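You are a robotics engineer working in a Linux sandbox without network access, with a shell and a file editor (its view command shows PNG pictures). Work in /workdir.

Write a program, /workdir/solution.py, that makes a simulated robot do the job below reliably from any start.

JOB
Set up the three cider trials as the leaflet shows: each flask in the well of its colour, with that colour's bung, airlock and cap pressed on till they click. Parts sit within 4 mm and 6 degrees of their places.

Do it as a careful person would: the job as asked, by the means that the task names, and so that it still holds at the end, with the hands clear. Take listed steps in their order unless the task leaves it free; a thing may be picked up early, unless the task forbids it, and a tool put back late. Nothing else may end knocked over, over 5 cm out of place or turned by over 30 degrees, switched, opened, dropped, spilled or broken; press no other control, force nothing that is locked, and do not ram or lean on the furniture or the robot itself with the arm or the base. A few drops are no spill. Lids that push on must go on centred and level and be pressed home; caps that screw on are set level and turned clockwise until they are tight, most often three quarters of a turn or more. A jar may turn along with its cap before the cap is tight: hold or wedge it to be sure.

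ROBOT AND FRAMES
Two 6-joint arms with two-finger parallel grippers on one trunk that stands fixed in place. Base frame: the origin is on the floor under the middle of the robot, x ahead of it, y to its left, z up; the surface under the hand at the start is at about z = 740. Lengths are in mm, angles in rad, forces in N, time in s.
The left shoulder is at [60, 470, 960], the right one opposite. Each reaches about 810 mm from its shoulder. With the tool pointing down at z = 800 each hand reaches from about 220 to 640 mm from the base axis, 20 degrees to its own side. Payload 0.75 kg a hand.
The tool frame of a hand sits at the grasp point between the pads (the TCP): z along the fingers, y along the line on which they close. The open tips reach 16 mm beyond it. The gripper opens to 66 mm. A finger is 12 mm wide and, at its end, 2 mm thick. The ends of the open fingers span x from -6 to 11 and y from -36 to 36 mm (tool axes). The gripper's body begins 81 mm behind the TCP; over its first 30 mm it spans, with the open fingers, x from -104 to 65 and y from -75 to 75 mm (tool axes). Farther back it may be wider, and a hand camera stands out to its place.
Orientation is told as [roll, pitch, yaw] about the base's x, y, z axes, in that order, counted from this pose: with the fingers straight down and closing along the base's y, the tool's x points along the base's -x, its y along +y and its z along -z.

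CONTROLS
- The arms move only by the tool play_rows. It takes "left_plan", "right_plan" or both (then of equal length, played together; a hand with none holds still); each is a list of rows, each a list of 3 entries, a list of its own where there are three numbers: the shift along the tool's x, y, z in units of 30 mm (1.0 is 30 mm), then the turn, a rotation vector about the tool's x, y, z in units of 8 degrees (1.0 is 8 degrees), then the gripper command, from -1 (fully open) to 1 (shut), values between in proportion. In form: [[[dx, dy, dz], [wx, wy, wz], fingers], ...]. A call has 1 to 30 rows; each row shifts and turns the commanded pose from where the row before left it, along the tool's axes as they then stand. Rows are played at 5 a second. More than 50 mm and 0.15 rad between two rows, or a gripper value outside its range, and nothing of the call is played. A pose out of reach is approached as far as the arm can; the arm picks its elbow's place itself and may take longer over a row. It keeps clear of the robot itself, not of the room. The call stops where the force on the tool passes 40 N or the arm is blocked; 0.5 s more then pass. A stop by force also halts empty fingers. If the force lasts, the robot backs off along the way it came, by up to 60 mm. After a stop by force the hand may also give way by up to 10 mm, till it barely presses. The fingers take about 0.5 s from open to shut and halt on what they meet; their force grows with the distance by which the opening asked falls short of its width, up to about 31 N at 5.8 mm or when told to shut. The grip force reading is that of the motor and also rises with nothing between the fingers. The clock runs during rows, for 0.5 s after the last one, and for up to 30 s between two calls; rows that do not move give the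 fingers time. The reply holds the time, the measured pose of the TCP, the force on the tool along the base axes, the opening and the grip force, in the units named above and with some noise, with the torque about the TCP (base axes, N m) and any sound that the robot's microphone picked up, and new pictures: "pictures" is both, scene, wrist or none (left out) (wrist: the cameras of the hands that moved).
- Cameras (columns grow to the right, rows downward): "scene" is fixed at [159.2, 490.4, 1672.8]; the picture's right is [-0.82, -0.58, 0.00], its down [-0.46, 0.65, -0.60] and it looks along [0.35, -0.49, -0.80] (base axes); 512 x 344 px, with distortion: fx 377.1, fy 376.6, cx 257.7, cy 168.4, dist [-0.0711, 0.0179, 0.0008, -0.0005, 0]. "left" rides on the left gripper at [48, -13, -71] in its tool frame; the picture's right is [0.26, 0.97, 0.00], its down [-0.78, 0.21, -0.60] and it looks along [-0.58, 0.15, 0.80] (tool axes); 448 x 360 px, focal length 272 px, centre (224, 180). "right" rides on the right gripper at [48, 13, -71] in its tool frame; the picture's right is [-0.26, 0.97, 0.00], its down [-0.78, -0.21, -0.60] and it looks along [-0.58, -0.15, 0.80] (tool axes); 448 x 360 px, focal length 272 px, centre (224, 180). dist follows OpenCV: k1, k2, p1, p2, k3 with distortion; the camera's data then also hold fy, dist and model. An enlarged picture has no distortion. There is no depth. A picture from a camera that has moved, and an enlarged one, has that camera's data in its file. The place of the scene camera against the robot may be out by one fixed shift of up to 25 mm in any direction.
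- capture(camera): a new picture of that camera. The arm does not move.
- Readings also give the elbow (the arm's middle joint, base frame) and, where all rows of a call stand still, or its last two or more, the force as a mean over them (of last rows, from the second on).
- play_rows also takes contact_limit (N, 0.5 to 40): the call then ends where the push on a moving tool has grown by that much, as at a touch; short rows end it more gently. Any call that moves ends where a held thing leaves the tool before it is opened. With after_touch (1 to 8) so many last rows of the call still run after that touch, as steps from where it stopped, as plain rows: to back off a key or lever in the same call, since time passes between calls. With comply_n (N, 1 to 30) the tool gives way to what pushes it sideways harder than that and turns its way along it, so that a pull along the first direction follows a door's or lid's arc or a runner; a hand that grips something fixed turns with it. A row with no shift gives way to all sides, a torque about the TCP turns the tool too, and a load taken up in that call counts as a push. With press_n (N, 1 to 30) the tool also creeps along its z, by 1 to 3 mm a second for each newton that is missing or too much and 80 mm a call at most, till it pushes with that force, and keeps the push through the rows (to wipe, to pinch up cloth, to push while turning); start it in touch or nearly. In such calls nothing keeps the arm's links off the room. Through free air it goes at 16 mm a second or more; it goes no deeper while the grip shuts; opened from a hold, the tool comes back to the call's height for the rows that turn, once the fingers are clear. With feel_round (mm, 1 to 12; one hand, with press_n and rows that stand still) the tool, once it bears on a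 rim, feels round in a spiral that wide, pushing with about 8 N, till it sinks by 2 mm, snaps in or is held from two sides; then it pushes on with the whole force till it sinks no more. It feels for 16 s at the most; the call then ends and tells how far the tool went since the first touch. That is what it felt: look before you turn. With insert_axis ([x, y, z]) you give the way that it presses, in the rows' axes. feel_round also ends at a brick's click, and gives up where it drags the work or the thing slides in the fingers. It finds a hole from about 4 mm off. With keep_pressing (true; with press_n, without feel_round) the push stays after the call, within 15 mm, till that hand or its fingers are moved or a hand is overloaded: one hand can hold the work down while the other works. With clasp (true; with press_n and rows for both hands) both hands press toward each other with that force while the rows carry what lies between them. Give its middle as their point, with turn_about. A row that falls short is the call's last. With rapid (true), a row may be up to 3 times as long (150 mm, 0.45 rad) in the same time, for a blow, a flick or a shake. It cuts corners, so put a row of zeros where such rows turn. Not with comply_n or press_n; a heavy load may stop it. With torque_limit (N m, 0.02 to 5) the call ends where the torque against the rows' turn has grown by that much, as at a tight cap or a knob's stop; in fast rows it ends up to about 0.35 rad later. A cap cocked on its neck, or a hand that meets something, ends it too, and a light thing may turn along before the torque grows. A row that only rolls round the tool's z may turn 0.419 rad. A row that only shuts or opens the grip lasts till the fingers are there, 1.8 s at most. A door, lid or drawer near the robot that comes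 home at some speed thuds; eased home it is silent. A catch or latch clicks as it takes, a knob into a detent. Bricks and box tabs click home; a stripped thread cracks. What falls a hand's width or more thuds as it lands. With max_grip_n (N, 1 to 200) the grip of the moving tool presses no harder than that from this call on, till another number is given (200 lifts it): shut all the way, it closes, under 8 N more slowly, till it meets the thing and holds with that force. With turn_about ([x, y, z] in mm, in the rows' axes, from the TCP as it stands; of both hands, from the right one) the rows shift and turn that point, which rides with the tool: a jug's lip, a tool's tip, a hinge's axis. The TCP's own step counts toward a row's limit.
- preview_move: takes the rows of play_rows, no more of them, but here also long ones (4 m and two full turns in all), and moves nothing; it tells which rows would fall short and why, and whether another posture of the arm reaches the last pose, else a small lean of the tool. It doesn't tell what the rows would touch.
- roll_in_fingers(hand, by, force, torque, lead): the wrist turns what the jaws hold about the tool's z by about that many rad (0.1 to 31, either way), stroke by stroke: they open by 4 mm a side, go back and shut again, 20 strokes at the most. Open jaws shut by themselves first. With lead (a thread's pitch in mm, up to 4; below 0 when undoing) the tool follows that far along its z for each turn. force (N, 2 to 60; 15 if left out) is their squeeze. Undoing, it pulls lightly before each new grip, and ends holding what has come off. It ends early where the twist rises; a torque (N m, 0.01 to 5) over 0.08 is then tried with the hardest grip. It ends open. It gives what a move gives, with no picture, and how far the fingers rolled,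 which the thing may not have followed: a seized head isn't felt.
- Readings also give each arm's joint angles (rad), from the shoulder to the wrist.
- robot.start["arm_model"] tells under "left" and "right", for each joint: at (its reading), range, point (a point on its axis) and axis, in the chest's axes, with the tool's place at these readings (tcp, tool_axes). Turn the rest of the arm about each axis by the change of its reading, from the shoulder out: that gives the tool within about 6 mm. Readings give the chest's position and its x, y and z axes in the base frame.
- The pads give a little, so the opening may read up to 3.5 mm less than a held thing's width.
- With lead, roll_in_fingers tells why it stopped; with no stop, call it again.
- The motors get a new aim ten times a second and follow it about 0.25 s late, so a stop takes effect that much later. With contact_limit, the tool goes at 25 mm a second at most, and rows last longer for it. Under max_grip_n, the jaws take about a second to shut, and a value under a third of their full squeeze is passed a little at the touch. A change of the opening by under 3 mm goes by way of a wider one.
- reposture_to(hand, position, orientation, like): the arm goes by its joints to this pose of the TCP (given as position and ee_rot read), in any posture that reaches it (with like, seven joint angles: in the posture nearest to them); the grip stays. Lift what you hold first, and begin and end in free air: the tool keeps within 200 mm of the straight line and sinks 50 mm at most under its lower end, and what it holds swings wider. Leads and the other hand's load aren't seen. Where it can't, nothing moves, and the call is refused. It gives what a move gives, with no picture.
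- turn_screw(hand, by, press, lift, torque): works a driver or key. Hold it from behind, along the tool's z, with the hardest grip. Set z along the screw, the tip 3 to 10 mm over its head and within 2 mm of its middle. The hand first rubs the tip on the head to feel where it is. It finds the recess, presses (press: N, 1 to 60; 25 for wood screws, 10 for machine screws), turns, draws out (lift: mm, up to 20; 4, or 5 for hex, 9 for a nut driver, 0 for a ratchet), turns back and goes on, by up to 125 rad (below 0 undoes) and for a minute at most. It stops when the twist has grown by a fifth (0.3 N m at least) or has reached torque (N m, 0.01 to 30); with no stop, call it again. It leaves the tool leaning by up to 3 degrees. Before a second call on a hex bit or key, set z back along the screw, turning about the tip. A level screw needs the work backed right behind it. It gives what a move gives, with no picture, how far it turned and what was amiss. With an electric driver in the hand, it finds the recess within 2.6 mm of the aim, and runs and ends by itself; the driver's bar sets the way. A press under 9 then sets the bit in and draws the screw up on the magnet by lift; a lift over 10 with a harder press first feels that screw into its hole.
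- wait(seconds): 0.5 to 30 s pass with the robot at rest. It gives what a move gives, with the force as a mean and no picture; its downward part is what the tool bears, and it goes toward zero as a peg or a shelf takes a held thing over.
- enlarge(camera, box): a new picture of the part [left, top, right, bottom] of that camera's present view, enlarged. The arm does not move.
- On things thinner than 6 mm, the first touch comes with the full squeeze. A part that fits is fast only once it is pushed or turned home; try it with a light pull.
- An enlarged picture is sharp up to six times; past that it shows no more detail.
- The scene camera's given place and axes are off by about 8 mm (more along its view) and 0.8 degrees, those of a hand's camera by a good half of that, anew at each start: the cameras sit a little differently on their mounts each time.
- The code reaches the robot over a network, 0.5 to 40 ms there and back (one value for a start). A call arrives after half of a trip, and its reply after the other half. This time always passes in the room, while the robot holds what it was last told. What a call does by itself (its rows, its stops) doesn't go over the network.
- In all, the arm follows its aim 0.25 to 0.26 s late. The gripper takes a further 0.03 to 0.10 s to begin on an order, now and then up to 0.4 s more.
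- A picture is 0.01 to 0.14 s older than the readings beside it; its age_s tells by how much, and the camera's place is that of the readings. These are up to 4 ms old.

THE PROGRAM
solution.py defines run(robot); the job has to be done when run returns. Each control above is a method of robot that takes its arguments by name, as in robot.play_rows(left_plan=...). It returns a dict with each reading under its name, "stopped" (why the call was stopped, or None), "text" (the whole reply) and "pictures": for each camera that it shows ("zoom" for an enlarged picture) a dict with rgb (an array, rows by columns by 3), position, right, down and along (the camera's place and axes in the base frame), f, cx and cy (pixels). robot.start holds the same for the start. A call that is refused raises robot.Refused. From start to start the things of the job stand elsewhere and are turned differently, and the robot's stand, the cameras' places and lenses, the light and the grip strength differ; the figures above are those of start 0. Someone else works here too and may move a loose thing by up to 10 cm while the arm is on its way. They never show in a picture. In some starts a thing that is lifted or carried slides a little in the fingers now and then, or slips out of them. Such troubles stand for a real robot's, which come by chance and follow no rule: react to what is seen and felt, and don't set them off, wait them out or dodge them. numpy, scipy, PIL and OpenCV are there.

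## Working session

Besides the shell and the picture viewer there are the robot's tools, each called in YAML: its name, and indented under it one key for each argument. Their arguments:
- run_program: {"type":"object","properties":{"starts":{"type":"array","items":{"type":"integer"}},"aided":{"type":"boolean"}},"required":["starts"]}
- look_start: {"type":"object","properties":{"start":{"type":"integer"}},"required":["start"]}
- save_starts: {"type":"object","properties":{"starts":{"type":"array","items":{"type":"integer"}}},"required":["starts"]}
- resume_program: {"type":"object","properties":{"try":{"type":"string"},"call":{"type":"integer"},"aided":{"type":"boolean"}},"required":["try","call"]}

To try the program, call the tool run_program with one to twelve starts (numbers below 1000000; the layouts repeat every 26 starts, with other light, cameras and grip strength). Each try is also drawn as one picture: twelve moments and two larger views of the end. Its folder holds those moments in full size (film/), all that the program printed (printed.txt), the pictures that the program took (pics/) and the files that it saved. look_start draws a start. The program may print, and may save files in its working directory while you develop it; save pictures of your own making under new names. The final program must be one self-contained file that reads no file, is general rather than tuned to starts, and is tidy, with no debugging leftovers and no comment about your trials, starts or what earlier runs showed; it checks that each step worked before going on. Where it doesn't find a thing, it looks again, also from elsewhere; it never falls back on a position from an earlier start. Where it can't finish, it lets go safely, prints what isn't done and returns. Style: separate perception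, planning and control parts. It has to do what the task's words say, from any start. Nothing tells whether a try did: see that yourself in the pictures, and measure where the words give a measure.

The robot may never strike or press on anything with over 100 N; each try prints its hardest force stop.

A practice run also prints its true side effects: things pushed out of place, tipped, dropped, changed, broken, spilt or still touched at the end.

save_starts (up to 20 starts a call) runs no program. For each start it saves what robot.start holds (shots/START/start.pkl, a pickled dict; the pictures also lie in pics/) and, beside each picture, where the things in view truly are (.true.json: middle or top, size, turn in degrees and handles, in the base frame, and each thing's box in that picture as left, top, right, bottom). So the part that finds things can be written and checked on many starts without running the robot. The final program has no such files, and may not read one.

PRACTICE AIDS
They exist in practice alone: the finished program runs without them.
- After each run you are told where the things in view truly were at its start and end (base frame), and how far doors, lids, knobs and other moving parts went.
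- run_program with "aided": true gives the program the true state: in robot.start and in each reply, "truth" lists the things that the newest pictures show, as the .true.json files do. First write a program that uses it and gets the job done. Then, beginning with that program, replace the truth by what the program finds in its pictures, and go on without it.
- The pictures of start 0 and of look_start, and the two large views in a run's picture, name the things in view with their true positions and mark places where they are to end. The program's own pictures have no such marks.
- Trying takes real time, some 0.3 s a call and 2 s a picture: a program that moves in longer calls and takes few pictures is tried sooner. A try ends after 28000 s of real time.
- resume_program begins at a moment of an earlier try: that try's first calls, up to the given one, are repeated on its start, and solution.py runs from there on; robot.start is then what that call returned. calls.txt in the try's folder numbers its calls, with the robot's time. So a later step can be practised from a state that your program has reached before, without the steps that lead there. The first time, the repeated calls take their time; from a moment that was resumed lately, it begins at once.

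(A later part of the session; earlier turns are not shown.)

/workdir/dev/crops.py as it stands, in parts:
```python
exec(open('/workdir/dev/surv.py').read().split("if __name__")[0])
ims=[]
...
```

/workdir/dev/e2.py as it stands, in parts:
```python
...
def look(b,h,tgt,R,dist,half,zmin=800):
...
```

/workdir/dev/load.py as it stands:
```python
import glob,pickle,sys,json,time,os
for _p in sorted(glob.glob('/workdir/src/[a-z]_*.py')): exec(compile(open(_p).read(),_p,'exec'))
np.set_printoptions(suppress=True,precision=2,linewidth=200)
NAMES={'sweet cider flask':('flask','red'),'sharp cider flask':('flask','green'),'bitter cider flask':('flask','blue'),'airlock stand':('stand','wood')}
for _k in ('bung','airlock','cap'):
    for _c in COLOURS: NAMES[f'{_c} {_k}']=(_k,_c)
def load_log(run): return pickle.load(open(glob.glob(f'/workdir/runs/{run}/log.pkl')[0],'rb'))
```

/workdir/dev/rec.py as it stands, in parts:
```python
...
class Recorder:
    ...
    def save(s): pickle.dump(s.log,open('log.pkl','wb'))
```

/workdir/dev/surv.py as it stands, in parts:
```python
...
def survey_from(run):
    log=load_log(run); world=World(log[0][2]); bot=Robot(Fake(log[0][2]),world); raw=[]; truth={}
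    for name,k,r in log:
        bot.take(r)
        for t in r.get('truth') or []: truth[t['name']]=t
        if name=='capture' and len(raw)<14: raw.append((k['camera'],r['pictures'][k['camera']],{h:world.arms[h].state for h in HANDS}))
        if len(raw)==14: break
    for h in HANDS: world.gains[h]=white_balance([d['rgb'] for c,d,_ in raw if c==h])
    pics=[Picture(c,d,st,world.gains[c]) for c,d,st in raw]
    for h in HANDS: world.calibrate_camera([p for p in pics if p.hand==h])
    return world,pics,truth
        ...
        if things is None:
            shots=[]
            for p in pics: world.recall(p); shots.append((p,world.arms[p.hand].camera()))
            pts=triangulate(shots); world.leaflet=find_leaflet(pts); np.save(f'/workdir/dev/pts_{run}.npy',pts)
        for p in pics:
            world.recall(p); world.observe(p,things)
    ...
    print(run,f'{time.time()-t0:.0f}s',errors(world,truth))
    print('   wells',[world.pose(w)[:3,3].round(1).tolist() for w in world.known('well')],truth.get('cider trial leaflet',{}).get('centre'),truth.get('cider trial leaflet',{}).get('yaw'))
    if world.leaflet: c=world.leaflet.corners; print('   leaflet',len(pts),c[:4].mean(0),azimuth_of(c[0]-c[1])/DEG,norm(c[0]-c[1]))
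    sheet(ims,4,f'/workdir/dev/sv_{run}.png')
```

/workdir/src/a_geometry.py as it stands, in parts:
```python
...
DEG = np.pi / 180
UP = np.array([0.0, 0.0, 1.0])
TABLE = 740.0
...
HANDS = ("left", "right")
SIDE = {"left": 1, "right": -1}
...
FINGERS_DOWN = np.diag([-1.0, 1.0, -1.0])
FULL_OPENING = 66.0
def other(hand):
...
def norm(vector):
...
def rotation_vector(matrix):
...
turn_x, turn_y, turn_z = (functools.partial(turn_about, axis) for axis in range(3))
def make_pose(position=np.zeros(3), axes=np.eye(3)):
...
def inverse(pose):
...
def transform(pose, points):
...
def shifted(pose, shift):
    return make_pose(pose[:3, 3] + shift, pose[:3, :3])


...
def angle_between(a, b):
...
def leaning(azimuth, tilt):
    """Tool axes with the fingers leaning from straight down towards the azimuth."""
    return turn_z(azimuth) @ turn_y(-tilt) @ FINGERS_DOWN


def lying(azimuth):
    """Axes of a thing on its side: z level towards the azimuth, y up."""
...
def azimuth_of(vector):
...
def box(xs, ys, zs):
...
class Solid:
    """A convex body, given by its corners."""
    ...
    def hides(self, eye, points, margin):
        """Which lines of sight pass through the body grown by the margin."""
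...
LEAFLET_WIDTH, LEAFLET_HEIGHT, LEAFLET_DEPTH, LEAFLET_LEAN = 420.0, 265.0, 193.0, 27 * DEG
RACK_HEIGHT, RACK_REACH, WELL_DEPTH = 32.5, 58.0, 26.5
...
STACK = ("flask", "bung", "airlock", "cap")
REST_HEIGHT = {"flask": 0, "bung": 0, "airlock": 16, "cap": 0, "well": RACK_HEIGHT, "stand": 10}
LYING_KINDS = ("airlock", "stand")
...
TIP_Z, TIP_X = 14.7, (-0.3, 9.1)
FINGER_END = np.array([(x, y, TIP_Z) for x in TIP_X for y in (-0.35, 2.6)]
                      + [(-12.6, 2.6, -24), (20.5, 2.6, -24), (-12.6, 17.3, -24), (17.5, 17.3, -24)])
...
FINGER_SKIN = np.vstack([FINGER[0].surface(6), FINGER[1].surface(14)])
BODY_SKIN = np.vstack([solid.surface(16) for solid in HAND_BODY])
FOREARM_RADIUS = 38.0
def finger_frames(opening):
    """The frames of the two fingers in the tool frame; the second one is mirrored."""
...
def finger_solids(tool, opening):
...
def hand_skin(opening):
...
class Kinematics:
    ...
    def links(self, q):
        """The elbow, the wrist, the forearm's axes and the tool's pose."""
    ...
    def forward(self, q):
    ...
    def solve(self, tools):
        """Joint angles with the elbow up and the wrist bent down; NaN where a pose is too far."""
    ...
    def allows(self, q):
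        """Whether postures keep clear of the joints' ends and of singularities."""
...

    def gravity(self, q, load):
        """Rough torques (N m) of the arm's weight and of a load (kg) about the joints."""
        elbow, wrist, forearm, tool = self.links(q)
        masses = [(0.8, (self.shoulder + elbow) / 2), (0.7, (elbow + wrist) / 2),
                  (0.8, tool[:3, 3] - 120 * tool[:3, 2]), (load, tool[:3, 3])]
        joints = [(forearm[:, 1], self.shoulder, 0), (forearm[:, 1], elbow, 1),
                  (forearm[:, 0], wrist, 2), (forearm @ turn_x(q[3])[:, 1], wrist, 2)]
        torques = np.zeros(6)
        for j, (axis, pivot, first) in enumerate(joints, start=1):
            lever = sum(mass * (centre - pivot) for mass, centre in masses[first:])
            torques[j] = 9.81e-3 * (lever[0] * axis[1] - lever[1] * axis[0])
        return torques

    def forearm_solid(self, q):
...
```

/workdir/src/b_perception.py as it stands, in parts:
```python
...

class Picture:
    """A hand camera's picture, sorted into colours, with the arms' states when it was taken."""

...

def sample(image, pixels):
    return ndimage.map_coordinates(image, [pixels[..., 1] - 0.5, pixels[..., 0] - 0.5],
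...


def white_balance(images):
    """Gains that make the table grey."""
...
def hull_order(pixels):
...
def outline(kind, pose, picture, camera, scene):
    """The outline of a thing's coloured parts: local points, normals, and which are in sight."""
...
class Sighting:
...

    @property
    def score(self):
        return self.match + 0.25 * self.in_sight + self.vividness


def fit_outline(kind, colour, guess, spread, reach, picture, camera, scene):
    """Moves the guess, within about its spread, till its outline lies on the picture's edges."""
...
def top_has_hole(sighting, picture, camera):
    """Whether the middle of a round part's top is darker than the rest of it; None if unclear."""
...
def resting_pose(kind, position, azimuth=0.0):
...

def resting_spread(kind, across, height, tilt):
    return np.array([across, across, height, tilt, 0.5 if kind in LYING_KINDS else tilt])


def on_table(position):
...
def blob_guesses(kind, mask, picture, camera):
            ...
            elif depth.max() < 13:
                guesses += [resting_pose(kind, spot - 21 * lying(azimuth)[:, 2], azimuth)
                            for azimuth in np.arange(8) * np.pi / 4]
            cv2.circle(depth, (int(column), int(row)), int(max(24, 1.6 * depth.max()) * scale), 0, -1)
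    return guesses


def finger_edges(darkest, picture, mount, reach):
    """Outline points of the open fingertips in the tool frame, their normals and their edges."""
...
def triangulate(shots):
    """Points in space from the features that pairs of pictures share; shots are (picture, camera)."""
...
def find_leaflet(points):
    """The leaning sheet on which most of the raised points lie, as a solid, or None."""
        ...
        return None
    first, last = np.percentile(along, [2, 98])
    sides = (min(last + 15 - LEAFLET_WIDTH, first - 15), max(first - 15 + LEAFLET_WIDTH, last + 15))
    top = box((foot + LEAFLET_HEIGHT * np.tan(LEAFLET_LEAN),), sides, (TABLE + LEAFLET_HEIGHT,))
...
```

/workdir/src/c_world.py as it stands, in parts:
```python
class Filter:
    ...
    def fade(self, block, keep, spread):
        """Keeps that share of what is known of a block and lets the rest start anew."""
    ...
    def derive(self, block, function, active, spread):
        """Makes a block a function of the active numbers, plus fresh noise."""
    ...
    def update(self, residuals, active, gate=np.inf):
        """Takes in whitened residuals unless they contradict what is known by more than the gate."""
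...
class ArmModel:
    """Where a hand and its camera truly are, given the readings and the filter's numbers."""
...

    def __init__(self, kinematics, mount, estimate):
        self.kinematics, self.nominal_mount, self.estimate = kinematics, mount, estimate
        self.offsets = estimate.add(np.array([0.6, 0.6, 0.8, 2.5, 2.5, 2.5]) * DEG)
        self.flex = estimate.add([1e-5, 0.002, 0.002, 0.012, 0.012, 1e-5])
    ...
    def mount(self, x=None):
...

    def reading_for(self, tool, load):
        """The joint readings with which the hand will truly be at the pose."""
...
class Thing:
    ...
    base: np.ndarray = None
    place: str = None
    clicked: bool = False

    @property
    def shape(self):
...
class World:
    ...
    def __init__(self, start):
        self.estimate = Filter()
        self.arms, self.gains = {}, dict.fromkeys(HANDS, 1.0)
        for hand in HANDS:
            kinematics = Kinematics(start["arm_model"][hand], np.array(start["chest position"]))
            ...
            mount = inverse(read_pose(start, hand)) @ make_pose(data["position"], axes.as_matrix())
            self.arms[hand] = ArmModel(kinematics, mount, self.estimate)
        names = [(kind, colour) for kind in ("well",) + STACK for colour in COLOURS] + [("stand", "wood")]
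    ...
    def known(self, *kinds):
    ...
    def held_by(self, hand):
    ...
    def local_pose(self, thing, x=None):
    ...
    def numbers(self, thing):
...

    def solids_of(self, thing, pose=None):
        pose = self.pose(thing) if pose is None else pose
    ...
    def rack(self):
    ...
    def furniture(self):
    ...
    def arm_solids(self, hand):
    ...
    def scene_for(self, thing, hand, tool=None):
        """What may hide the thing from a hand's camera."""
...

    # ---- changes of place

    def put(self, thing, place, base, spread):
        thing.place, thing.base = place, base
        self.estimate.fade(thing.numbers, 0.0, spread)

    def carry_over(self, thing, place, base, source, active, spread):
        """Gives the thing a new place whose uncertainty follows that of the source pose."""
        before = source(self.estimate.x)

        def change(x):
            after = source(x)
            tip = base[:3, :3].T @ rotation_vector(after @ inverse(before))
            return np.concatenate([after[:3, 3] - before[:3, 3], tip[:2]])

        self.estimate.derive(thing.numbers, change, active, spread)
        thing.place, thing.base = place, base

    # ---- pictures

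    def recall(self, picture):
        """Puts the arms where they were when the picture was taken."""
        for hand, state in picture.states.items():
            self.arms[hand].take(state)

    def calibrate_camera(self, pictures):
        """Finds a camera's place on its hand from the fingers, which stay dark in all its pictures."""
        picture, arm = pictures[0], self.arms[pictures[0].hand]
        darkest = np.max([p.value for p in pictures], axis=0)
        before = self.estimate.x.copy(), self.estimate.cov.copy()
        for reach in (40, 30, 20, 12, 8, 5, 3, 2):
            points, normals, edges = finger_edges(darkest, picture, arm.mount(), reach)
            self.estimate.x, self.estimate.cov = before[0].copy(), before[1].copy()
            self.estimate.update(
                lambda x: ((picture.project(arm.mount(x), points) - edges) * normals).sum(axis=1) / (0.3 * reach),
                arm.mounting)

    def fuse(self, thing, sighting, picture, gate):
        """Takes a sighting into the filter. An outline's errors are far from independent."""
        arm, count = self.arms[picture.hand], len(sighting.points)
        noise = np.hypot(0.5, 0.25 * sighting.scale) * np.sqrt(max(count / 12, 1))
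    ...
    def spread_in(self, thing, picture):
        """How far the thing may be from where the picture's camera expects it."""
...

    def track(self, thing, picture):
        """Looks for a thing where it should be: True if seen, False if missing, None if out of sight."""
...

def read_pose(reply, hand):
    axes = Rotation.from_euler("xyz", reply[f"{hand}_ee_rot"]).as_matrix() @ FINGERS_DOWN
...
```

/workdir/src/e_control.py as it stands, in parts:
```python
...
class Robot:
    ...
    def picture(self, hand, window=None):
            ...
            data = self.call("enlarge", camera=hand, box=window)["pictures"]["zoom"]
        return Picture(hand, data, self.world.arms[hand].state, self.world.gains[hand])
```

View /workdir/dev/m.png

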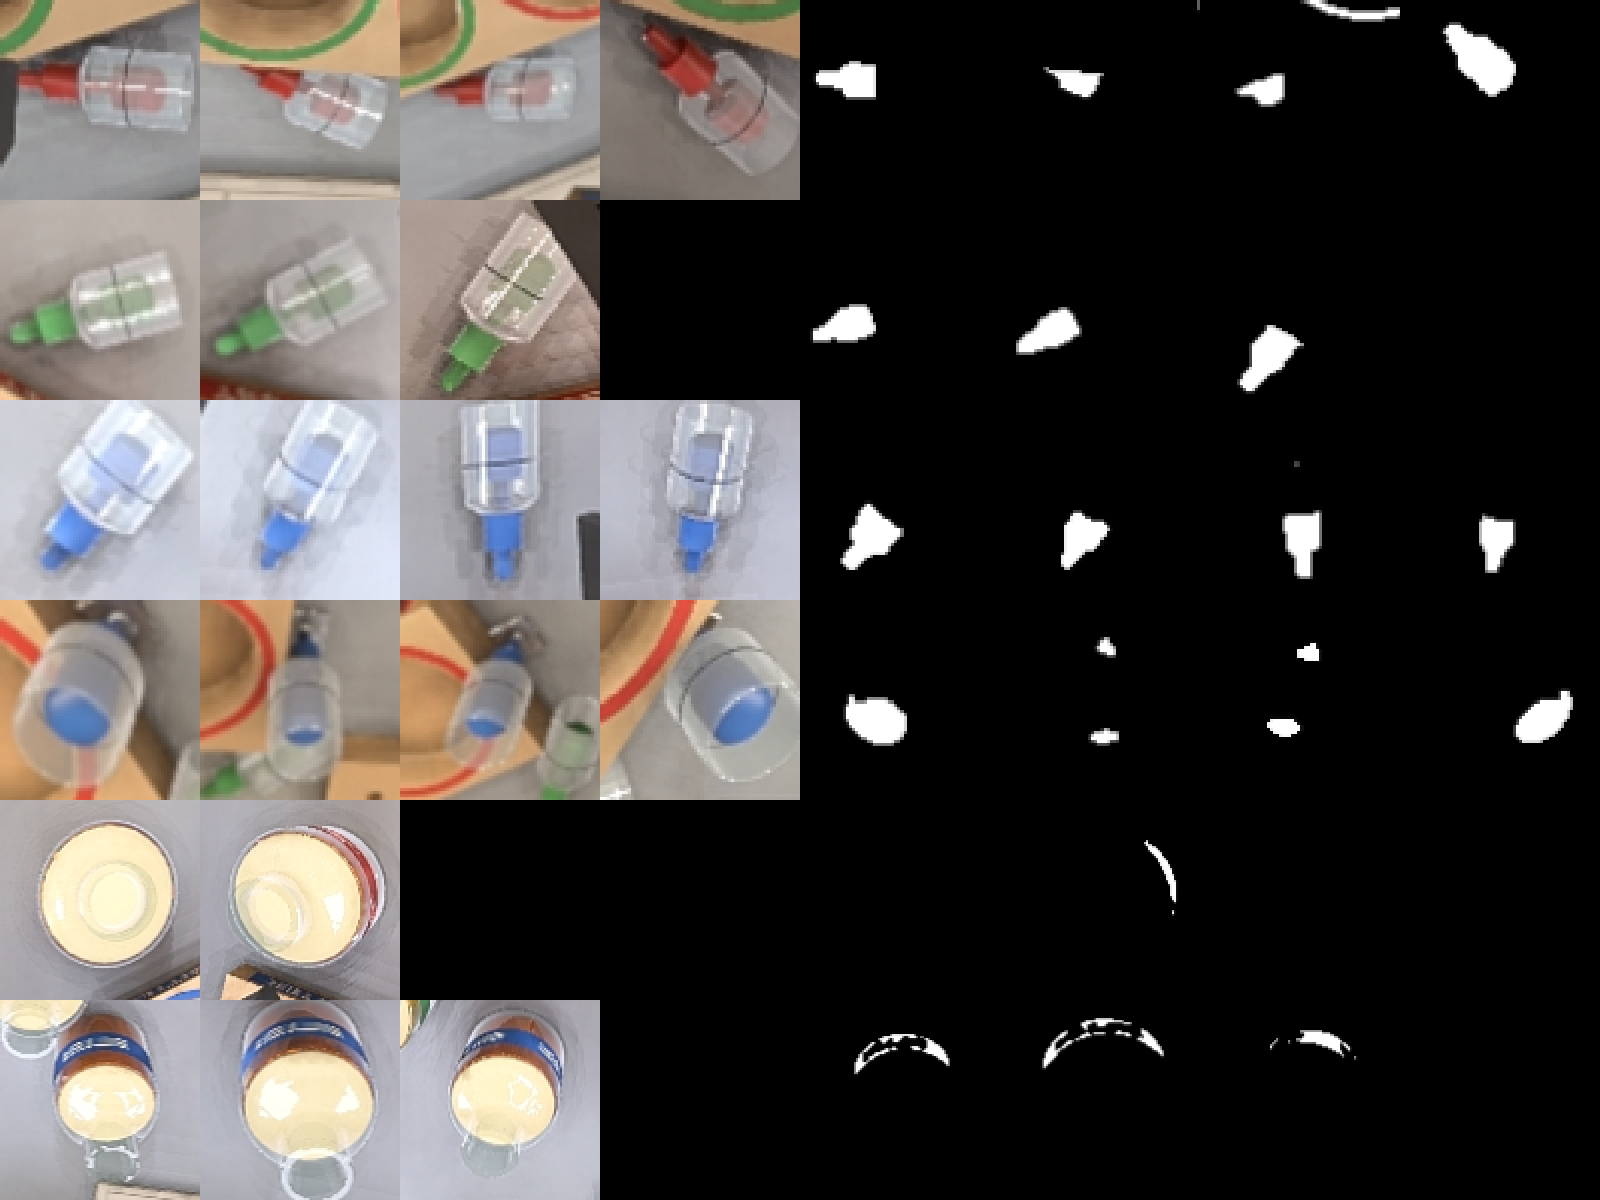

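```bash
cd /workdir; cat > src/d_planning.py <<'E'
# ======================================================================================
# Planning
# ======================================================================================

ROBOT_BODY = [Solid(box((-300, 185), (-700, 700), (600, 838)))] + [
    Solid(box((-60, 150), (y - 90, y + 90), (800, 1030))) for y in (-470, 470)]
FINGER_GAP = 7.0
TIP_CENTRE = np.array([np.mean(TIP_X), 0, TIP_Z])


class Room:
    """The table and a set of solids to keep clear of."""

    ENOUGH = 60.0

    def __init__(self, solids):
        self.solids = ROBOT_BODY + solids
        self.lows = np.array([solid.corners.min(axis=0) for solid in self.solids])
        self.highs = np.array([solid.corners.max(axis=0) for solid in self.solids])

    def gap(self, points, enough=ENOUGH):
        """The least distance of the points from the solids, up to what is enough."""
        lows, highs, least = self.lows - enough, self.highs + enough, enough
        for i in np.nonzero(np.all((lows < points.max(axis=0)) & (highs > points.min(axis=0)), axis=1))[0]:
            near = points[np.all((points > lows[i]) & (points < highs[i]), axis=1)]
            least = self.solids[i].distance(near).min(initial=least)
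        return least

    def clearance(self, kinematics, q, opening, load=None):
        """How free an arm is; the farther a part is from the fingertips, the more room it asks for."""
        elbow, wrist, _, tool = kinematics.links(q)
        fingers = np.vstack([transform(tool @ frame, FINGER_SKIN) for frame in finger_frames(opening)])
        body = transform(tool, BODY_SKIN)
        gaps = [self.gap(fingers), fingers[:, 2].min() - TABLE + 8,
                self.gap(body) - 4, body[:, 2].min() - TABLE - 4,
                self.gap(np.linspace((elbow + wrist) / 2, wrist, 6), 2 * self.ENOUGH) - FOREARM_RADIUS - 8]
        if load is not None:
            carried = transform(tool, load)
            gaps += [self.gap(carried), carried[:, 2].min() - TABLE]
        return min(gaps)


@dataclass(eq=False)
class Grip:
    """The tool's pose in a round thing's frame, up to a spin about the thing's axis."""
    pose: np.ndarray
    width: float
    cost: float
    for_pressing: bool


def grips_on(width, floor, overshoot, tilts, for_pressing=True, flips=(0,), cost=0.0):
    """Grips whose fingertips end at the floor's height and reach a little past the axis."""
    grips = []
    for tilt, flip in itertools.product(np.array(tilts) * DEG, flips):
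        axes = leaning(0, tilt) @ turn_z(flip * np.pi)
        tip = np.array([overshoot, 0, np.ptp(TIP_X) / 2]) * np.sin(tilt) + UP * floor
        grips.append(Grip(make_pose(tip - axes @ TIP_CENTRE, axes), width, cost, for_pressing))
    return grips


GRIPS = {
    "flask": grips_on(36, 104, 12, range(0, 61, 5)),
    "bung": grips_on(34, 17.5, 7, range(0, 56, 5)),
    "cap": grips_on(39, 3.5, 7, range(0, 56, 5)),
    "airlock": (grips_on(32, 44, 9, range(10, 91, 5), flips=(0, 1))
                + grips_on(32, 58, 9, range(100, 141, 10), False, (0, 1))
                + grips_on(15.6, 17, 4.5, (70, 80, 90), False, (0, 1), cost=1.5)),
}


def is_lying(pose):
    return abs(pose[2, 2]) < 0.7


@dataclass
class Stance:
    """A hand holding a thing at one place, and how wide it can open there."""
    hand: str
    grip: Grip
    pose: np.ndarray
    tool: np.ndarray
    q: np.ndarray
    opening: float
    cost: float


class Site:
    """A place of a thing, with the best stance there for each hand and grip."""

    LEAST_CLEARANCE, GOOD_CLEARANCE = 2.0, 10.0

    def __init__(self, world, kind, pose, room, pressing=False, side_leans=range(-45, 46, 9)):
        self.world, self.kind, self.room, self.grips = world, kind, room, GRIPS[kind]
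        spins = np.array(side_leans) - 90 if is_lying(pose) else np.arange(0, 360, 7.5)
        self.poses = pose @ make_pose(axes=turn_z(spins * DEG))
        self.tools = self.poses @ np.array([grip.pose for grip in self.grips])[:, None]
        self.rise = 45.0 + (WELL_DEPTH if kind == "flask" else 0)
        self.postures, self.costs, self.stances = {}, {}, {}
        for hand, arm in world.arms.items():
            q, above = arm.posture(self.tools), arm.posture(shifted(self.tools, UP * self.rise))
            cost = arm.kinematics.strain(q, pressing) + 0.5 * np.abs(q - above).max(axis=-1)
            cost += 0.8 * self.tools[..., 2, 1] ** 2 / 0.25 + 0.5 * (1 - self.tools[..., 2, 2] ** 2) * (1 + pressing)
            cost += np.array([grip.cost if grip.for_pressing or not pressing else np.inf
                              for grip in self.grips])[:, None]
            self.postures[hand], self.costs[hand] = q, np.nan_to_num(cost, nan=np.inf, posinf=np.inf)

    def bounds(self, hand):
        return self.costs[hand].min(axis=1)

    def stance(self, hand, index):
        if (hand, index) not in self.stances:
            best = None
            for spin in np.argsort(self.costs[hand][index]):
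                if self.costs[hand][index, spin] >= (best.cost if best else np.inf):
                    break
                stance = self.tried(hand, index, spin)
                if stance and (best is None or stance.cost < best.cost):
                    best = stance
            self.stances[hand, index] = best
        return self.stances[hand, index]

    def tried(self, hand, index, spin):
        arm, grip, tool = self.world.arms[hand], self.grips[index], self.tools[index, spin]
        q = self.postures[hand][index, spin]

        def clearance(opening):
            lowest = min(transform(tool @ frame, FINGER_END)[:, 2].min() for frame in finger_frames(opening))
            least = self.room.clearance(arm.kinematics, q, opening) if lowest > TABLE + 1.5 else -np.inf
            for height in (20, self.rise) if least > self.LEAST_CLEARANCE else ():
                above = arm.kinematics.solve(shifted(tool, UP * height))
                least = min(least, self.room.clearance(arm.kinematics, above, opening))
            return least

        narrow = grip.width + 2 * FINGER_GAP
        least = clearance(narrow)
        if least < self.LEAST_CLEARANCE:
            return None
        opening = FULL_OPENING if clearance(FULL_OPENING) > min(least, self.GOOD_CLEARANCE) - 0.5 else narrow
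        tight = max(self.GOOD_CLEARANCE - least, 0) / (self.GOOD_CLEARANCE - self.LEAST_CLEARANCE)
        cost = self.costs[hand][index, spin] + 2 * tight ** 2
        return Stance(hand, grip, self.poses[spin], tool, q, opening, cost)


@dataclass
class Transfer:
    """One hand takes a thing at one place and brings it to another."""
    take: Stance
    bring: Stance
    final: bool = False

    @property
    def cost(self):
        return self.take.cost + self.bring.cost


def transfer_bounds(source, target):
    return sorted((bound, hand, index) for hand in HANDS
                  for index, bound in enumerate(source.bounds(hand) + target.bounds(hand)))


def best_transfer(source, target, limit=np.inf):
    best = None
    for bound, hand, index in transfer_bounds(source, target):
        if bound >= (best.cost if best else limit):
            break
        take = source.stance(hand, index)
        bring = take and target.stance(hand, index)
        if bring and take.cost + bring.cost < (best.cost if best else limit):
            best = Transfer(take, bring)
    return best


class Planner:
    """Decides, from the world model alone, how things are taken, where they go and how to look."""

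    RELAY_COST = 2.0
    PATH_MARGIN = 24.0

    def __init__(self, world):
        self.world = world

    def room(self, without=(), arm=None):
        """The furniture, the things that no hand holds, and an arm if one is named."""
        solids = self.world.furniture() + (self.world.arm_solids(arm) if arm else [])
        for thing in self.world.known():
            if thing not in without and (thing.place not in HANDS or thing.place == arm):
                solids += self.world.solids_of(thing)
        return Room(solids)

    def later_room(self, thing):
        """The room as it may be when the thing's turn has come, with the stacks built that high."""
        solids = self.world.furniture()
        for neighbour in self.world.known("stand", *STACK):
            if neighbour is not thing:
                level = STACK.index(neighbour.kind) if neighbour.kind in STACK else np.inf
                if level <= STACK.index(thing.kind):
                    solids += self.world.solids_of(neighbour, self.world.seat(neighbour))
                if level >= STACK.index(thing.kind) and neighbour.place == "table":
                    solids += self.world.solids_of(neighbour)
        return Room(solids)

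    # ---- taking things to their places

    def seat_site(self, thing, room):
        return Site(self.world, thing.kind, self.world.seat(thing), room, pressing=True)

    def free_spots(self, thing, room):
        """Resting poses on the table in front of the rack and beside it, well clear of all else."""
        middle = self.world.pose(self.world.things["well", "green"])[:3, 3]
        azimuths = np.arange(0, 2 * np.pi, 30 * DEG) if thing.kind in LYING_KINDS else [0.0]
        step = 50 if thing.kind in LYING_KINDS else 30
        for x, y in itertools.product(np.arange(270, middle[0] + 100, step), middle[1] + np.arange(-420, 421, step)):
            for azimuth in azimuths:
                pose = resting_pose(thing.kind, (x, y), azimuth)
                gap = room.gap(transform(pose, thing.shape.skin))
                if gap > 14:
                    yield pose, max(40 - gap, 0) / 26

    def relay(self, thing, source, seat, now, later, limit):
        """The first leg of the best way by a spot on the table, and the cost of both legs."""
        options = []
        for pose, crowding in self.free_spots(thing, Room(now.solids + later.solids)):
            spot = Site(self.world, thing.kind, pose, now, side_leans=[0])
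            bound = transfer_bounds(source, spot)[0][0] + transfer_bounds(spot, seat)[0][0] + crowding
            options.append((bound, crowding, pose, spot))
        best = None
        for bound, crowding, pose, spot in sorted(options, key=lambda option: option[0])[:60]:
            if bound >= limit - (0.3 if best else 0):
                break
            first = best_transfer(source, spot, limit - crowding)
            again = first and Site(self.world, thing.kind, pose, later, side_leans=[0])
            second = first and best_transfer(again, seat, limit - crowding - first.cost)
            if second:
                best, limit = first, first.cost + second.cost + crowding
        return best, limit

    def next_transfer(self, thing):
        """The thing's way to its seat, or to a spot on the table from which that way is better."""
        room = self.room(without=[thing])
        source, seat = Site(self.world, thing.kind, self.world.pose(thing), room), self.seat_site(thing, room)
        direct = best_transfer(source, seat)
        limit = direct.cost - self.RELAY_COST if direct else np.inf
        detour = limit > 1.5 and self.relay(thing, source, seat, room, room, limit)[0]
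        if direct and not detour:
            direct.final = True
        return detour or direct

    def early_transfer(self, thing):
        """A move to a better spot for a part that will be hard to take once the stacks stand."""
        now, later = self.room(without=[thing]), self.later_room(thing)
        at_present, then = (Site(self.world, thing.kind, self.world.pose(thing), room) for room in (now, later))
        seat = self.seat_site(thing, later)
        direct = best_transfer(then, seat)
        limit = direct.cost - self.RELAY_COST if direct else np.inf
        return limit > 1.5 and self.relay(thing, at_present, seat, now, later, limit)[0]

    # ---- paths

    def carried_skin(self, hand):
        held = self.world.held_by(hand)
        return transform(self.world.local_pose(held), held.shape.skin) if held else None

    def lifted(self, hand, q, height):
        """The posture raised to that height, and drawn in as far as it must be."""
        arm = self.world.arms[hand]
        tool = arm.kinematics.forward(q)
        inward = -turn_z(q[0])[:, 0] * np.arange(0, 200, 20)[:, None]
        postures = arm.posture(shifted(tool, inward + UP * (height - tool[2, 3])))
        return next((p for p in postures if np.abs(p - q).max() < 1.3), None)

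    def route(self, hand, goal):
        """Postures to go through by the joints, ending at the goal, or None."""
        arm, room, load = self.world.arms[hand], self.room(arm=other(hand)), self.carried_skin(hand)
        kinematics, held = arm.kinematics, self.world.held_by(hand)
        start = kinematics.solve(arm.tool())

        def clearance(q):
            return room.clearance(kinematics, q, arm.state.opening, load)

        ends = [(kinematics.forward(q)[:3, 3], clearance(q)) for q in (start, goal)]

        @functools.lru_cache(None)
        def passable(a, b):
            a, b = np.array(a), np.array(b)
            for q in np.linspace(a, b, int(kinematics.effort(a, b) / 20) + 2):
                tool = kinematics.forward(q)
                needed = min(self.PATH_MARGIN, *(gap - 2 + 0.2 * norm(tool[:3, 3] - at) for at, gap in ends))
                if clearance(q) < needed:
                    return False
                if held and held.kind == "flask" and (tool @ self.world.local_pose(held))[2, 2] < np.cos(20 * DEG):
                    return False
            return True

        def ways_up(q):
            z = kinematics.forward(q)[2, 3]
            raised = [self.lifted(hand, q, height) for height in (870, 930, 990, 1050, 1110) if height > z + 25]
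            return [[]] + [[p] for p in raised if p is not None]

        middles = [[]] + ways_up((start + goal) / 2)[1:]
        paths = [[start] + a + b + c + [goal] for a, b, c in itertools.product(ways_up(start), middles, ways_up(goal))]
        paths.sort(key=lambda path: sum(kinematics.effort(a, b) + 40 for a, b in zip(path, path[1:])))
        return next((path[1:] for path in paths
                     if all(passable(tuple(a), tuple(b)) for a, b in zip(path, path[1:]))), None)

    def parking(self, hand):
        tool = make_pose([330, 500 * SIDE[hand], 1060], leaning(0, 0))
        return self.world.arms[hand].kinematics.solve(tool)

    def in_the_way(self, hand, postures):
        """Whether the other arm is close to any of these postures of the hand."""
        solids = self.world.arm_solids(other(hand))
        room, kinematics = Room(solids), self.world.arms[hand].kinematics
        return any(room.gap(np.vstack([transform(kinematics.forward(q), hand_skin(FULL_OPENING)),
                                       kinematics.forearm_solid(q).corners])) < 50 for q in postures)

    # ---- looking

    def viewpoint(self, hand, things, near=None, across=None, elevations=(15, 75), distance=150):
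        """A posture from which the hand's camera sees the things: close to the posture near, from
        about the given distance, and if it can, square to the level direction across."""
        world, arm = self.world, self.world.arms[hand]
        near = arm.state.q if near is None else near
        centre = np.mean([world.mark_centre(thing) for thing in things], axis=0)
        azimuth, tilt, flip, aim, length = (values.ravel() for values in np.meshgrid(
            np.arange(0, 360, 15) * DEG, np.arange(-30, 61, 15) * DEG, (0, np.pi),
            np.array([18, 33, 46]) * DEG, distance * np.array([0.85, 1, 1.3, 1.7, 2.2])))
        axes = turn_z(azimuth) @ turn_y(-tilt) @ FINGERS_DOWN @ turn_z(flip)
        eye = arm.mount()[:3, 3]
        local = np.column_stack([-np.sin(aim), np.full(len(aim), -eye[1] / 110), np.cos(aim)])
        rays = np.einsum("nij,nj->ni", axes, local)
        tools = make_pose(centre - rays * length[:, None] - axes @ eye, axes)
        postures, elevation = arm.posture(tools), np.arcsin(-rays[:, 2].clip(-1, 1)) / DEG
        cost = 0.3 * np.abs(postures - near) @ [2, 2, 2, 1, 1, 0.7] + 0.3 * arm.kinematics.strain(postures, False)
        cost += 0.7 * length / distance + np.maximum(elevations[0] - elevation, elevation - elevations[1]).clip(0) / 8
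        if across is not None:
            cost += 5 * (rays @ across) ** 2
        room, other_arm = self.room(arm=other(hand)), Room(world.arm_solids(other(hand))[:-1])
        best, least = None, np.inf
        for i in np.argsort(cost)[:400]:
            if not cost[i] < least:
                break
            if room.clearance(arm.kinematics, postures[i], arm.state.opening) < 18:
                continue
            if other_arm.gap(transform(tools[i], BODY_SKIN)) < 45:
                continue
            shares = [world.share_in_sight(thing, hand, tools[i]) for thing in things]
            total = cost[i] + 5 * sum(max(0.9 - share, 0) for share in shares)
            if min(shares) > 0.35 and total < least:
                best, least = postures[i], total
        return best

    def window(self, hand, points):
        """The part of the camera's view to enlarge for these points, or None if that gains little."""
        arm = self.world.arms[hand]
        pixels = arm.lens.project(arm.camera(), points).clip(0, arm.lens.size)
        half = max((np.ptp(pixels, axis=0) / arm.lens.size).max(), 1 / 6) * arm.lens.size / 2
        if half[0] > 0.35 * arm.lens.size[0]:
            return None
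        middle = ((pixels.min(axis=0) + pixels.max(axis=0)) / 2).clip(half, arm.lens.size - half)
        return [int(round(value)) for value in (*(middle - half), *(middle + half))]


class Search:
    """Chooses views of the table by the chance that they show the things that are missing."""

    CELLS = box(np.arange(215, 800, 25), np.arange(-675, 676, 25), (TABLE + 20,))

    def __init__(self, planner, things):
        self.planner, self.world = planner, planner.world
        self.chances = {}
        for thing in things:
            chance = np.ones(len(self.CELLS))
            if thing.base is not None:
                chance += 100 * np.exp(-0.5 * (np.linalg.norm(self.CELLS - thing.last_seen, axis=1) / 90) ** 2)
            self.chances[thing] = np.outer((0, 1) if thing.kind == "flask" else (1, 0.2), chance / chance.sum())
        self.views = []
        for hand, arm in self.world.arms.items():
            for x, y, z, turn, tilt in itertools.product(
                    range(240, 561, 80), range(-20, 621, 80), (1000, 1060), (-50, -25, 0, 25, 50), (-15, 5, 25)):
                position = np.array([x, y * SIDE[hand], z])
                azimuth = azimuth_of(position - arm.kinematics.shoulder) + turn * DEG
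                tool = make_pose(position, leaning(azimuth, tilt * DEG))
                q = arm.posture(tool)
                if arm.kinematics.strain(q, False) < 1.2:
                    self.views.append((hand, q, self.quality(hand, tool, [])))

    def quality(self, hand, tool, solids):
        """How well each cell is seen from above, as small parts need, and from the side, as flasks do."""
        arm = self.world.arms[hand]
        camera = tool @ arm.mount()
        eye = camera[:3, 3]
        seen = arm.lens.contains(arm.lens.project(camera, self.CELLS), 25)
        for solid in finger_solids(tool, FULL_OPENING) + solids:
            seen[seen] = ~solid.hides(eye, self.CELLS[seen], 4)
        distance = np.linalg.norm(self.CELLS - eye, axis=1)
        steepness = (eye[2] - self.CELLS[:, 2]) / distance
        return seen * np.array([np.clip((620 - distance) / 200, 0, 1) * (steepness > 0.55),
                                np.clip((800 - distance) / 250, 0, 1) * np.clip((0.82 - steepness) / 0.1, 0, 1)])

    def next_view(self, hands):
        """The hand and the posture that promise most, or None when little is left to see."""
        chance = sum(chance for thing, chance in self.chances.items() if not thing.place)
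        count = sum(not thing.place for thing in self.chances)

        def promise(hand, q, quality):
            return (chance * quality).sum() / count / (1 + 0.12 * np.abs(q - self.world.arms[hand].state.q).sum())

        room, options = self.planner.room(), []
        for hand, q, _ in sorted((view for view in self.views if view[0] in hands), key=lambda v: -promise(*v))[:40]:
            kinematics = self.world.arms[hand].kinematics
            if room.clearance(kinematics, q, FULL_OPENING) > 25:
                options.append((hand, q, self.quality(hand, kinematics.forward(q), room.solids[len(ROBOT_BODY):])))
        best = max(options, key=lambda option: promise(*option), default=None)
        if best is None or promise(*best) < 0.004:
            return None
        self.views = [view for view in self.views if view[1] is not best[1]]
        for chance in self.chances.values():
            chance *= 1 - 0.75 * best[2]
        return best[:2]
E
python - <<'E'
p='/workdir/src/a_geometry.py'; s=open(p).read()
s=s.replace('''    return make_pose(pose[:3, 3] + shift, pose[:3, :3])''','''    return make_pose(pose[..., :3, 3] + shift, pose[..., :3, :3])''')
s=s.replace('''    def gravity(''','''    def strain(self, q, pressing):
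        """How ill postures suit fine work: stretched, near a singularity, or soft in the forearm's roll."""
        stretched = np.maximum(0.6 - (q[..., 2] - self.crank), 0) / 0.34
        straight_wrist = np.maximum(0.5 - q[..., 4], 0) / 0.28
        sway = np.abs(np.sin(q[..., 3]) * np.sin(q[..., 4]))
        return (0.6 * stretched ** 2 + 0.6 * straight_wrist ** 2 + (4 if pressing else 0.5) * sway
                + 0.2 * q[..., 3] ** 2 + 0.05 * q[..., 5] ** 2)

    def effort(self, a, b):
        """About how far the hand moves between two postures, with its turn counted in."""
        poses = [self.forward(q) for q in (a, (a + b) / 2, b)]
        steps = [inverse(first) @ second for first, second in zip(poses, poses[1:])]
        return sum(max(norm(step[:3, 3]), 200 * norm(rotation_vector(step))) for step in steps)

    def gravity(''')
s=s.replace('''    """Tool axes with the fingers leaning''','''    """Tool axes with the fingers leaning''')
open(p,'w').write(s)

p='/workdir/src/b_perception.py'; s=open(p).read()
a=s.index('class Picture:'); b=s.index('def sample(')
s=s[:a]+'''class Lens:
    """How a camera's view maps to its picture."""

    def __init__(self, data):
        self.focal, self.centre = data["f"], np.array([data["cx"], data["cy"]])
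        self.size = np.array(data["rgb"].shape[1::-1])

    def project(self, camera, points):
        local = (points - camera[:3, 3]) @ camera[:3, :3]
        return self.centre + self.focal * local[..., :2] / np.maximum(local[..., 2:], 1.0)

    def rays(self, camera, pixels):
        flat = (np.atleast_2d(pixels) - self.centre) / self.focal
        return np.column_stack([flat, np.ones(len(flat))]) @ camera[:3, :3].T

    def on_plane(self, camera, pixel, z):
        """Where the pixel's ray meets the level plane, or None."""
        ray = self.rays(camera, pixel)[0]
        length = (z - camera[2, 3]) / min(ray[2], -1e-6)
        return camera[:3, 3] + ray * length if 0 < length < 1200 else None

    def contains(self, pixels, border=3):
        return np.all((pixels > border) & (pixels < self.size - border), axis=-1)


class Picture(Lens):
    """A hand camera's picture, with the arms' states when it was taken."""

    def __init__(self, hand, data, states):
        super().__init__(data)
        self.hand, self.states, self.rgb = hand, states, data["rgb"]

    def sort_colours(self, gains):
        """Makes a mask and a map of strength for each colour."""
        smooth = cv2.GaussianBlur((self.rgb * (gains / np.float32(255))).astype(np.float32), (0, 0), 0.6)
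        hue, saturation, self.value = cv2.split(cv2.cvtColor(smooth, cv2.COLOR_RGB2HSV))
        r, g, b = cv2.split(smooth)
        masks = {"red": ((hue < 13) | (hue > 340)) & (saturation > 0.38),
                 "green": (hue > 80) & (hue < 165) & (saturation > 0.22),
                 "blue": (hue > 200) & (hue < 245) & (saturation > 0.36),
                 "wood": (hue > 18) & (hue < 44) & (saturation > 0.26)}
        self.masks = {colour: (mask & (self.value > 0.1)).astype(np.uint8) for colour, mask in masks.items()}
        self.strength = {"red": r - 2 * g + b, "green": 2 * g - r - b, "blue": b - (r + g) / 2, "wood": r - b}


'''+s[b:]
s=s.replace('''    first, last = np.percentile(along, [2, 98])
''','''    within = (along > along[:, None] - 5) & (along < along[:, None] + LEAFLET_WIDTH - 15)
    first, last = np.percentile(along[within[within.sum(axis=1).argmax()]], [2, 98])
''')
s=s.replace('''                guesses += [resting_pose(kind, spot - 21 * lying(azimuth)[:, 2], azimuth)
                            for azimuth in np.arange(8) * np.pi / 4]
''','''                guesses += [resting_pose(kind, spot - 21 * lying(azimuth)[:, 2], azimuth)
                            for azimuth in np.arange(8) * np.pi / 4]
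                guesses.append(make_pose(picture.on_plane(camera, [column, row], TABLE + 22) - 18 * UP))
''')
s=s.replace('''def resting_spread(kind, across, height, tilt):
    return np.array([across, across, height, tilt, 0.5 if kind in LYING_KINDS else tilt])
''','''def is_lying(pose):
    return abs(pose[2, 2]) < 0.7


def resting_spread(pose, across, height, tilt):
    return np.array([across, across, height, tilt, 0.5 if is_lying(pose) else tilt])
''')
open(p,'w').write(s)

p='/workdir/src/d_planning.py'; s=open(p).read()
s=s.replace('''def is_lying(pose):
    return abs(pose[2, 2]) < 0.7


''','')
open(p,'w').write(s)

p='/workdir/src/c_world.py'; s=open(p).read()
s=s.replace('''    def __init__(self, kinematics, mount, estimate):
        self.kinematics, self.nominal_mount, self.estimate = kinematics, mount, estimate
''','''    def __init__(self, kinematics, lens, mount, estimate):
        self.kinematics, self.lens, self.nominal_mount, self.estimate = kinematics, lens, mount, estimate
        self.gains = np.ones(3)
''').replace("ArmModel(kinematics, mount, self.estimate)","ArmModel(kinematics, Lens(data), mount, self.estimate)")
s=s.replace("        self.arms, self.gains = {}, dict.fromkeys(HANDS, 1.0)\n","        self.arms = {}\n")
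s=s.replace('''    def reading_for(''','''    def posture(self, tools):
        """True postures for the poses; NaN where the arm should not go."""
        q = self.kinematics.solve(tools)
        return np.where(self.kinematics.allows(q - self.estimate.x[self.offsets])[..., None], q, np.nan)

    def reading_for(''')
s=s.replace('''    place: str = None
''','''    place: str = None
    last_seen: np.ndarray = None
''')
s=s.replace('''    def solids_of(''','''    def mark_centre(self, thing):
        return transform(self.pose(thing), thing.shape.marks[-1].mean(axis=0))

    def solids_of(''')
a=s.index('    # ---- changes of place'); b=s.index('    def fuse(')
s=s[:a]+'''    # ---- changes of place

    def carry_over(self, thing, place, source, active, spread):
        """Gives the thing the source's pose, and an uncertainty that follows the source's."""
        base = source(self.estimate.x)

        def change(x):
            after = source(x)
            return np.concatenate([after[:3, 3] - base[:3, 3], rotation_vector(inverse(base) @ after)[:2]])

        self.estimate.derive(thing.numbers, change, active, spread)
        thing.place, thing.base = place, base

    def loosen(self, thing, spread):
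        self.estimate.cov[thing.numbers, thing.numbers] += np.square(spread)

    def grasped(self, thing, hand):
        """The fingers have shut on the thing: they centre it and set its axis square to them."""
        arm = self.arms[hand]
        before = inverse(arm.tool()) @ self.pose(thing)
        spin = make_pose(axes=turn_z(np.arctan2(-before[1, 0], before[1, 1])))
        self.carry_over(thing, hand, lambda x: inverse(arm.tool(x)) @ self.pose(thing, x) @ spin,
                        np.union1d(arm.numbers, thing.numbers), [0.7, 10, 0.7, 0.3, 1.5 * DEG])
        self.estimate.update(lambda x: self.local_pose(thing, x)[1, 2:] / [0.6 * DEG, 0.4], thing.numbers)

    def released(self, thing, place):
        """The thing has been let go of where the hand held it, on the table or on its stack."""
        pose = self.pose(thing)
        spin = make_pose(axes=turn_z(np.arctan2(-pose[2, 0], pose[2, 1]) if is_lying(pose) else 0.0))
        self.carry_over(thing, place, lambda x: self.pose(thing, x) @ spin, self.numbers(thing),
                        [2, 2, 3, 3 * DEG, 3 * DEG])
        if place == "table" or thing.kind == "flask":
            height = TABLE + REST_HEIGHT[thing.kind] if place == "table" else self.seat(thing)[2, 3]
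            tipping = [2] if is_lying(pose) else [0, 1]
            self.estimate.update(lambda x: np.append(self.pose(thing, x)[2, tipping] / (0.3 * DEG),
                                                     (self.pose(thing, x)[2, 3] - height) / 0.6), thing.numbers)

    def lost(self, thing):
        thing.last_seen, thing.place, thing.clicked = self.pose(thing)[:3, 3], None, False
        thing.last_seen[2] = TABLE

    # ---- pictures

    def recall(self, picture):
        """Puts the arms where they were when the picture was taken."""
        for hand, state in picture.states.items():
            self.arms[hand].take(state)

    def calibrate_camera(self, pictures):
        """Finds a camera's colour cast, and its place on the hand from the fingers, which stay dark."""
        first, arm = pictures[0], self.arms[pictures[0].hand]
        arm.gains = white_balance([picture.rgb for picture in pictures])
        darkest = cv2.GaussianBlur(np.max([p.rgb for p in pictures], axis=(0, 3)) / np.float32(255), (0, 0), 0.6)
        before = self.estimate.x.copy(), self.estimate.cov.copy()
        for reach in (40, 30, 20, 12, 8, 5, 3, 2):
            points, normals, edges = finger_edges(darkest, first, arm.mount(), reach)
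            self.estimate.x, self.estimate.cov = before[0].copy(), before[1].copy()
            self.estimate.update(
                lambda x: ((first.project(arm.mount(x), points) - edges) * normals).sum(axis=1) / (0.3 * reach),
                arm.mounting)

    def locate_leaflet(self, pictures):
        shots = []
        for picture in pictures:
            self.recall(picture)
            shots.append((picture, self.arms[picture.hand].camera()))
        self.leaflet = find_leaflet(triangulate(shots))

'''+s[b:]
a=s.index('    def track('); b=s.index('def read_pose(')
s=s[:a]+'''    def share_in_sight(self, thing, hand, tool=None, lens=None):
        """How much of a thing's outline a hand's camera should see."""
        arm = self.arms[hand]
        camera = (arm.tool() if tool is None else tool) @ arm.mount()
        scene = self.scene_for(thing, hand, tool)
        return outline(thing.kind, self.pose(thing), lens or arm.lens, camera, scene)[2].mean()

    def track(self, thing, picture):
        """The thing's outline near where it should be, or None."""
        spread = 1.5 * self.spread_in(thing, picture) + [1, 1, 1, 0.01, 0.01]
        sighting = fit_outline(thing.kind, thing.colour, self.pose(thing), spread, np.clip(2 * spread[:3].max(), 4, 20),
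                               picture, self.arms[picture.hand].camera(), self.scene_for(thing, picture.hand))
        return sighting if sighting and sighting.match > 0.7 and sighting.in_sight > 0.25 else None

    def fits_in(self, thing, pose):
        """Whether a thing could lie there without cutting into anything else."""
        if thing.kind == "well":
            return on_table(pose[:3, 3])
        skin = transform(pose, thing.shape.skin)
        solids = self.furniture() + [solid for neighbour in self.known() if neighbour is not thing
                                     for solid in self.solids_of(neighbour)]
        return on_table(pose[:3, 3]) and all(solid.distance(skin).min() > -7 for solid in solids)

    def candidates(self, thing, picture):
        """Sightings, good or poor, of what may be the thing anywhere on the table; the best first."""
        arm = self.arms[picture.hand]
        camera, scene = arm.camera(), self.scene_for(thing, picture.hand)
        mask = picture.masks[thing.colour].copy()
        for mark in scene.same_colour + (
                [solid.corners for solid in self.rack()] if thing.kind == "stand" else []):
            if np.all((mark - camera[:3, 3]) @ camera[:3, 2] > 20):
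                corners = picture.project(camera, mark)
                cv2.fillConvexPoly(mask, corners[hull_order(corners)].astype(np.int32), 0)
        guesses = template_guesses if thing.kind in ("well", "stand") else blob_guesses
        doubt = 3 if thing.kind == "well" else 1
        reach = {"flask": 20, "stand": 14, "airlock": 7}.get(thing.kind, 10)
        sightings = []
        for guess in guesses(thing.kind, mask, picture, camera):
            spread = resting_spread(guess, 20, 4 * doubt, 1.5 * DEG * doubt)
            sighting = fit_outline(thing.kind, thing.colour, guess, spread, reach, picture, camera, scene)
            if not sighting or not self.fits_in(thing, sighting.pose):
                continue
            if thing.kind in ("bung", "cap") and top_has_hole(sighting, picture, camera) is (thing.kind == "cap"):
                continue
            sightings.append(sighting)
        return sorted(sightings, key=lambda sighting: -sighting.score)

    def discover(self, thing, sighting, picture):
        """Takes a thing as resting on the table where it was sighted."""
        if thing.place == "table" and angle_between(sighting.pose[:3, 2], self.pose(thing)[:3, 2]) < 0.3:
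            if self.fuse(thing, sighting, picture, gate=25):
                return True
        thing.place, thing.base = "table", resting_pose(thing.kind, sighting.pose[:3, 3], azimuth_of(sighting.pose[:3, 2]))
        height, tilt = (1.0, 2 * DEG) if thing.kind == "airlock" else (0.4, 0.2 * DEG)
        if is_lying(thing.base) != is_lying(sighting.pose):
            thing.base, height = make_pose(sighting.pose[:3, 3]), 5.0
        self.estimate.fade(thing.numbers, 0.0, resting_spread(thing.base, 30, height, tilt))
        if not self.fuse(thing, sighting, picture, gate=40):
            self.lost(thing)
        return thing.place is not None

    def observe(self, picture, things=None):
        """Updates what the picture shows; tells for each thing if it was seen, missing or out of sight (None)."""
        picture.sort_colours(self.arms[picture.hand].gains)
        things = list(self.things.values()) if things is None else things
        result, doubtful = dict.fromkeys(things), {thing: None for thing in things if not thing.place}
        for thing in [thing for thing in things if thing.place]:
            expected = self.share_in_sight(thing, picture.hand, lens=picture)
            if expected < 0.3:
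                continue
            sighting = self.track(thing, picture)
            if thing.place == "table" and thing.kind == "airlock" and sighting and sighting.match < 0.95:
                doubtful[thing] = sighting
            elif sighting and self.fuse(thing, sighting, picture, gate=40):
                result[thing] = True
            elif expected > 0.6:
                result[thing] = False
                if thing.place == "table":
                    doubtful[thing] = None
        for thing, tracked in doubtful.items():
            found = next((sighting for sighting in self.candidates(thing, picture) if sighting.convincing), None)
            if found and not (tracked and tracked.match > found.match - 0.05):
                result[thing] = self.discover(thing, found, picture)
            elif tracked and self.fuse(thing, tracked, picture, gate=40):
                result[thing] = True
        return result


'''+s[b:]
open(p,'w').write(s)
p='/workdir/src/b_perception.py'; s=open(p).read()
s=s.replace('''    @property
    def score(self):''','''    @property
    def convincing(self):
        return self.match > 0.8 and self.in_sight > 0.5 and abs(self.swelling) < 0.8 + 0.6 * self.scale

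    @property
    def score(self):''')
open(p,'w').write(s)
p='/workdir/src/e_control.py'; s=open(p).read()
s=s.replace("return Picture(hand, data, self.world.arms[hand].state, self.world.gains[hand])","return Picture(hand, data, {name: arm.state for name, arm in self.world.arms.items()})")
open(p,'w').write(s)
p='/workdir/dev/surv.py'; s=open(p).read()
s=s.replace('''    for h in HANDS: world.gains[h]=white_balance([d['rgb'] for c,d,_ in raw if c==h])
    pics=[Picture(c,d,st,world.gains[c])''','''    pics=[Picture(c,d,st)''')
s=s.replace('''            shots=[]
            for p in pics: world.recall(p); shots.append((p,world.arms[p.hand].camera()))
            pts=triangulate(shots); world.leaflet=find_leaflet(pts); np.save(f'/workdir/dev/pts_{run}.npy',pts)
''','''            world.locate_leaflet(pics)
''').replace("len(pts),","")
s=s.replace("    print('   wells'","    pickle.dump((world,truth),open(f'/workdir/dev/w_{run}.pkl','wb'))\n    if 0: print('   wells'").replace("    if world.leaflet:","    if 0:")
open(p,'w').write(s)
E
rm -f dev/pts_*; python dev/surv.py $(ls runs | grep 007)
```

```text
007_start0 11s red flask:MISSING gf:5 blue flask:MISSING rb:6 ra:8@-178 rc:6 gb:7 ga:5@0 gc:8 bb:5 ba:5@-0 bc:7 ws:7
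007_start12 13s red flask:MISSING green flask:MISSING blue flask:MISSING rb:4 ra:5@1 rc:4 gb:4 ga:5@0 gc:5 bb:5 ba:431@-106 bc:5 ws:5
007_start13 16s red flask:MISSING green flask:MISSING blue flask:MISSING rb:4 ra:3@-0 rc:3 gb:4 ga:4@0 gc:3 bb:2 ba:4@180 bc:3 ws:4
007_start16 12s rf:8 green flask:MISSING blue flask:MISSING rb:1 ra:7@-2 rc:5 gb:5 ga:4@-0 gc:6 bb:3 ba:6@0 bc:8 ws:5
007_start17 9s red flask:MISSING green flask:MISSING blue flask:MISSING rb:3 ra:2@0 rc:3 gb:3 ga:2@-1 gc:2 bb:3 ba:3@-0 bc:3 ws:3
007_start2 11s red flask:MISSING green flask:MISSING blue flask:MISSING rb:5 ra:6@-1 rc:5 gb:5 ga:5@-0 gc:4 bb:4 ba:4@1 bc:3 ws:6
007_start20 14s red flask:MISSING green flask:MISSING bf:4 rb:5 ra:5@-0 rc:5 gb:3 ga:5@1 gc:3 bb:4 ba:6@180 bc:4 ws:5
007_start23 13s red flask:MISSING green flask:MISSING blue flask:MISSING rb:2 ra:2@0 rc:3 gb:2 ga:5@-1 gc:3 bb:3 ba:1@0 bc:2 ws:3
007_start3 11s red flask:MISSING green flask:MISSING bf:6 rb:2 ra:5@-0 rc:7 gb:8 ga:6@1 gc:3 bb:6 ba:5@1 bc:2 ws:7
007_start5 8s red flask:MISSING green flask:MISSING blue flask:MISSING rb:8 ra:8@0 rc:6 gb:10 ga:8@1 gc:7 bb:9 ba:9@1 bc:9 ws:9
007_start8 7s red flask:MISSING green flask:MISSING blue flask:MISSING rb:4 ra:4@0 rc:5 gb:2 ga:4@1 gc:2 bb:2 ba:7@-0 bc:3 ws:4
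007_start9 9s rf:7 gf:6 blue flask:MISSING rb:8 ra:7@-178 rc:8 gb:8 ga:8@-180 gc:8 bb:8 ba:6@-1 bc:7 ws:7
```

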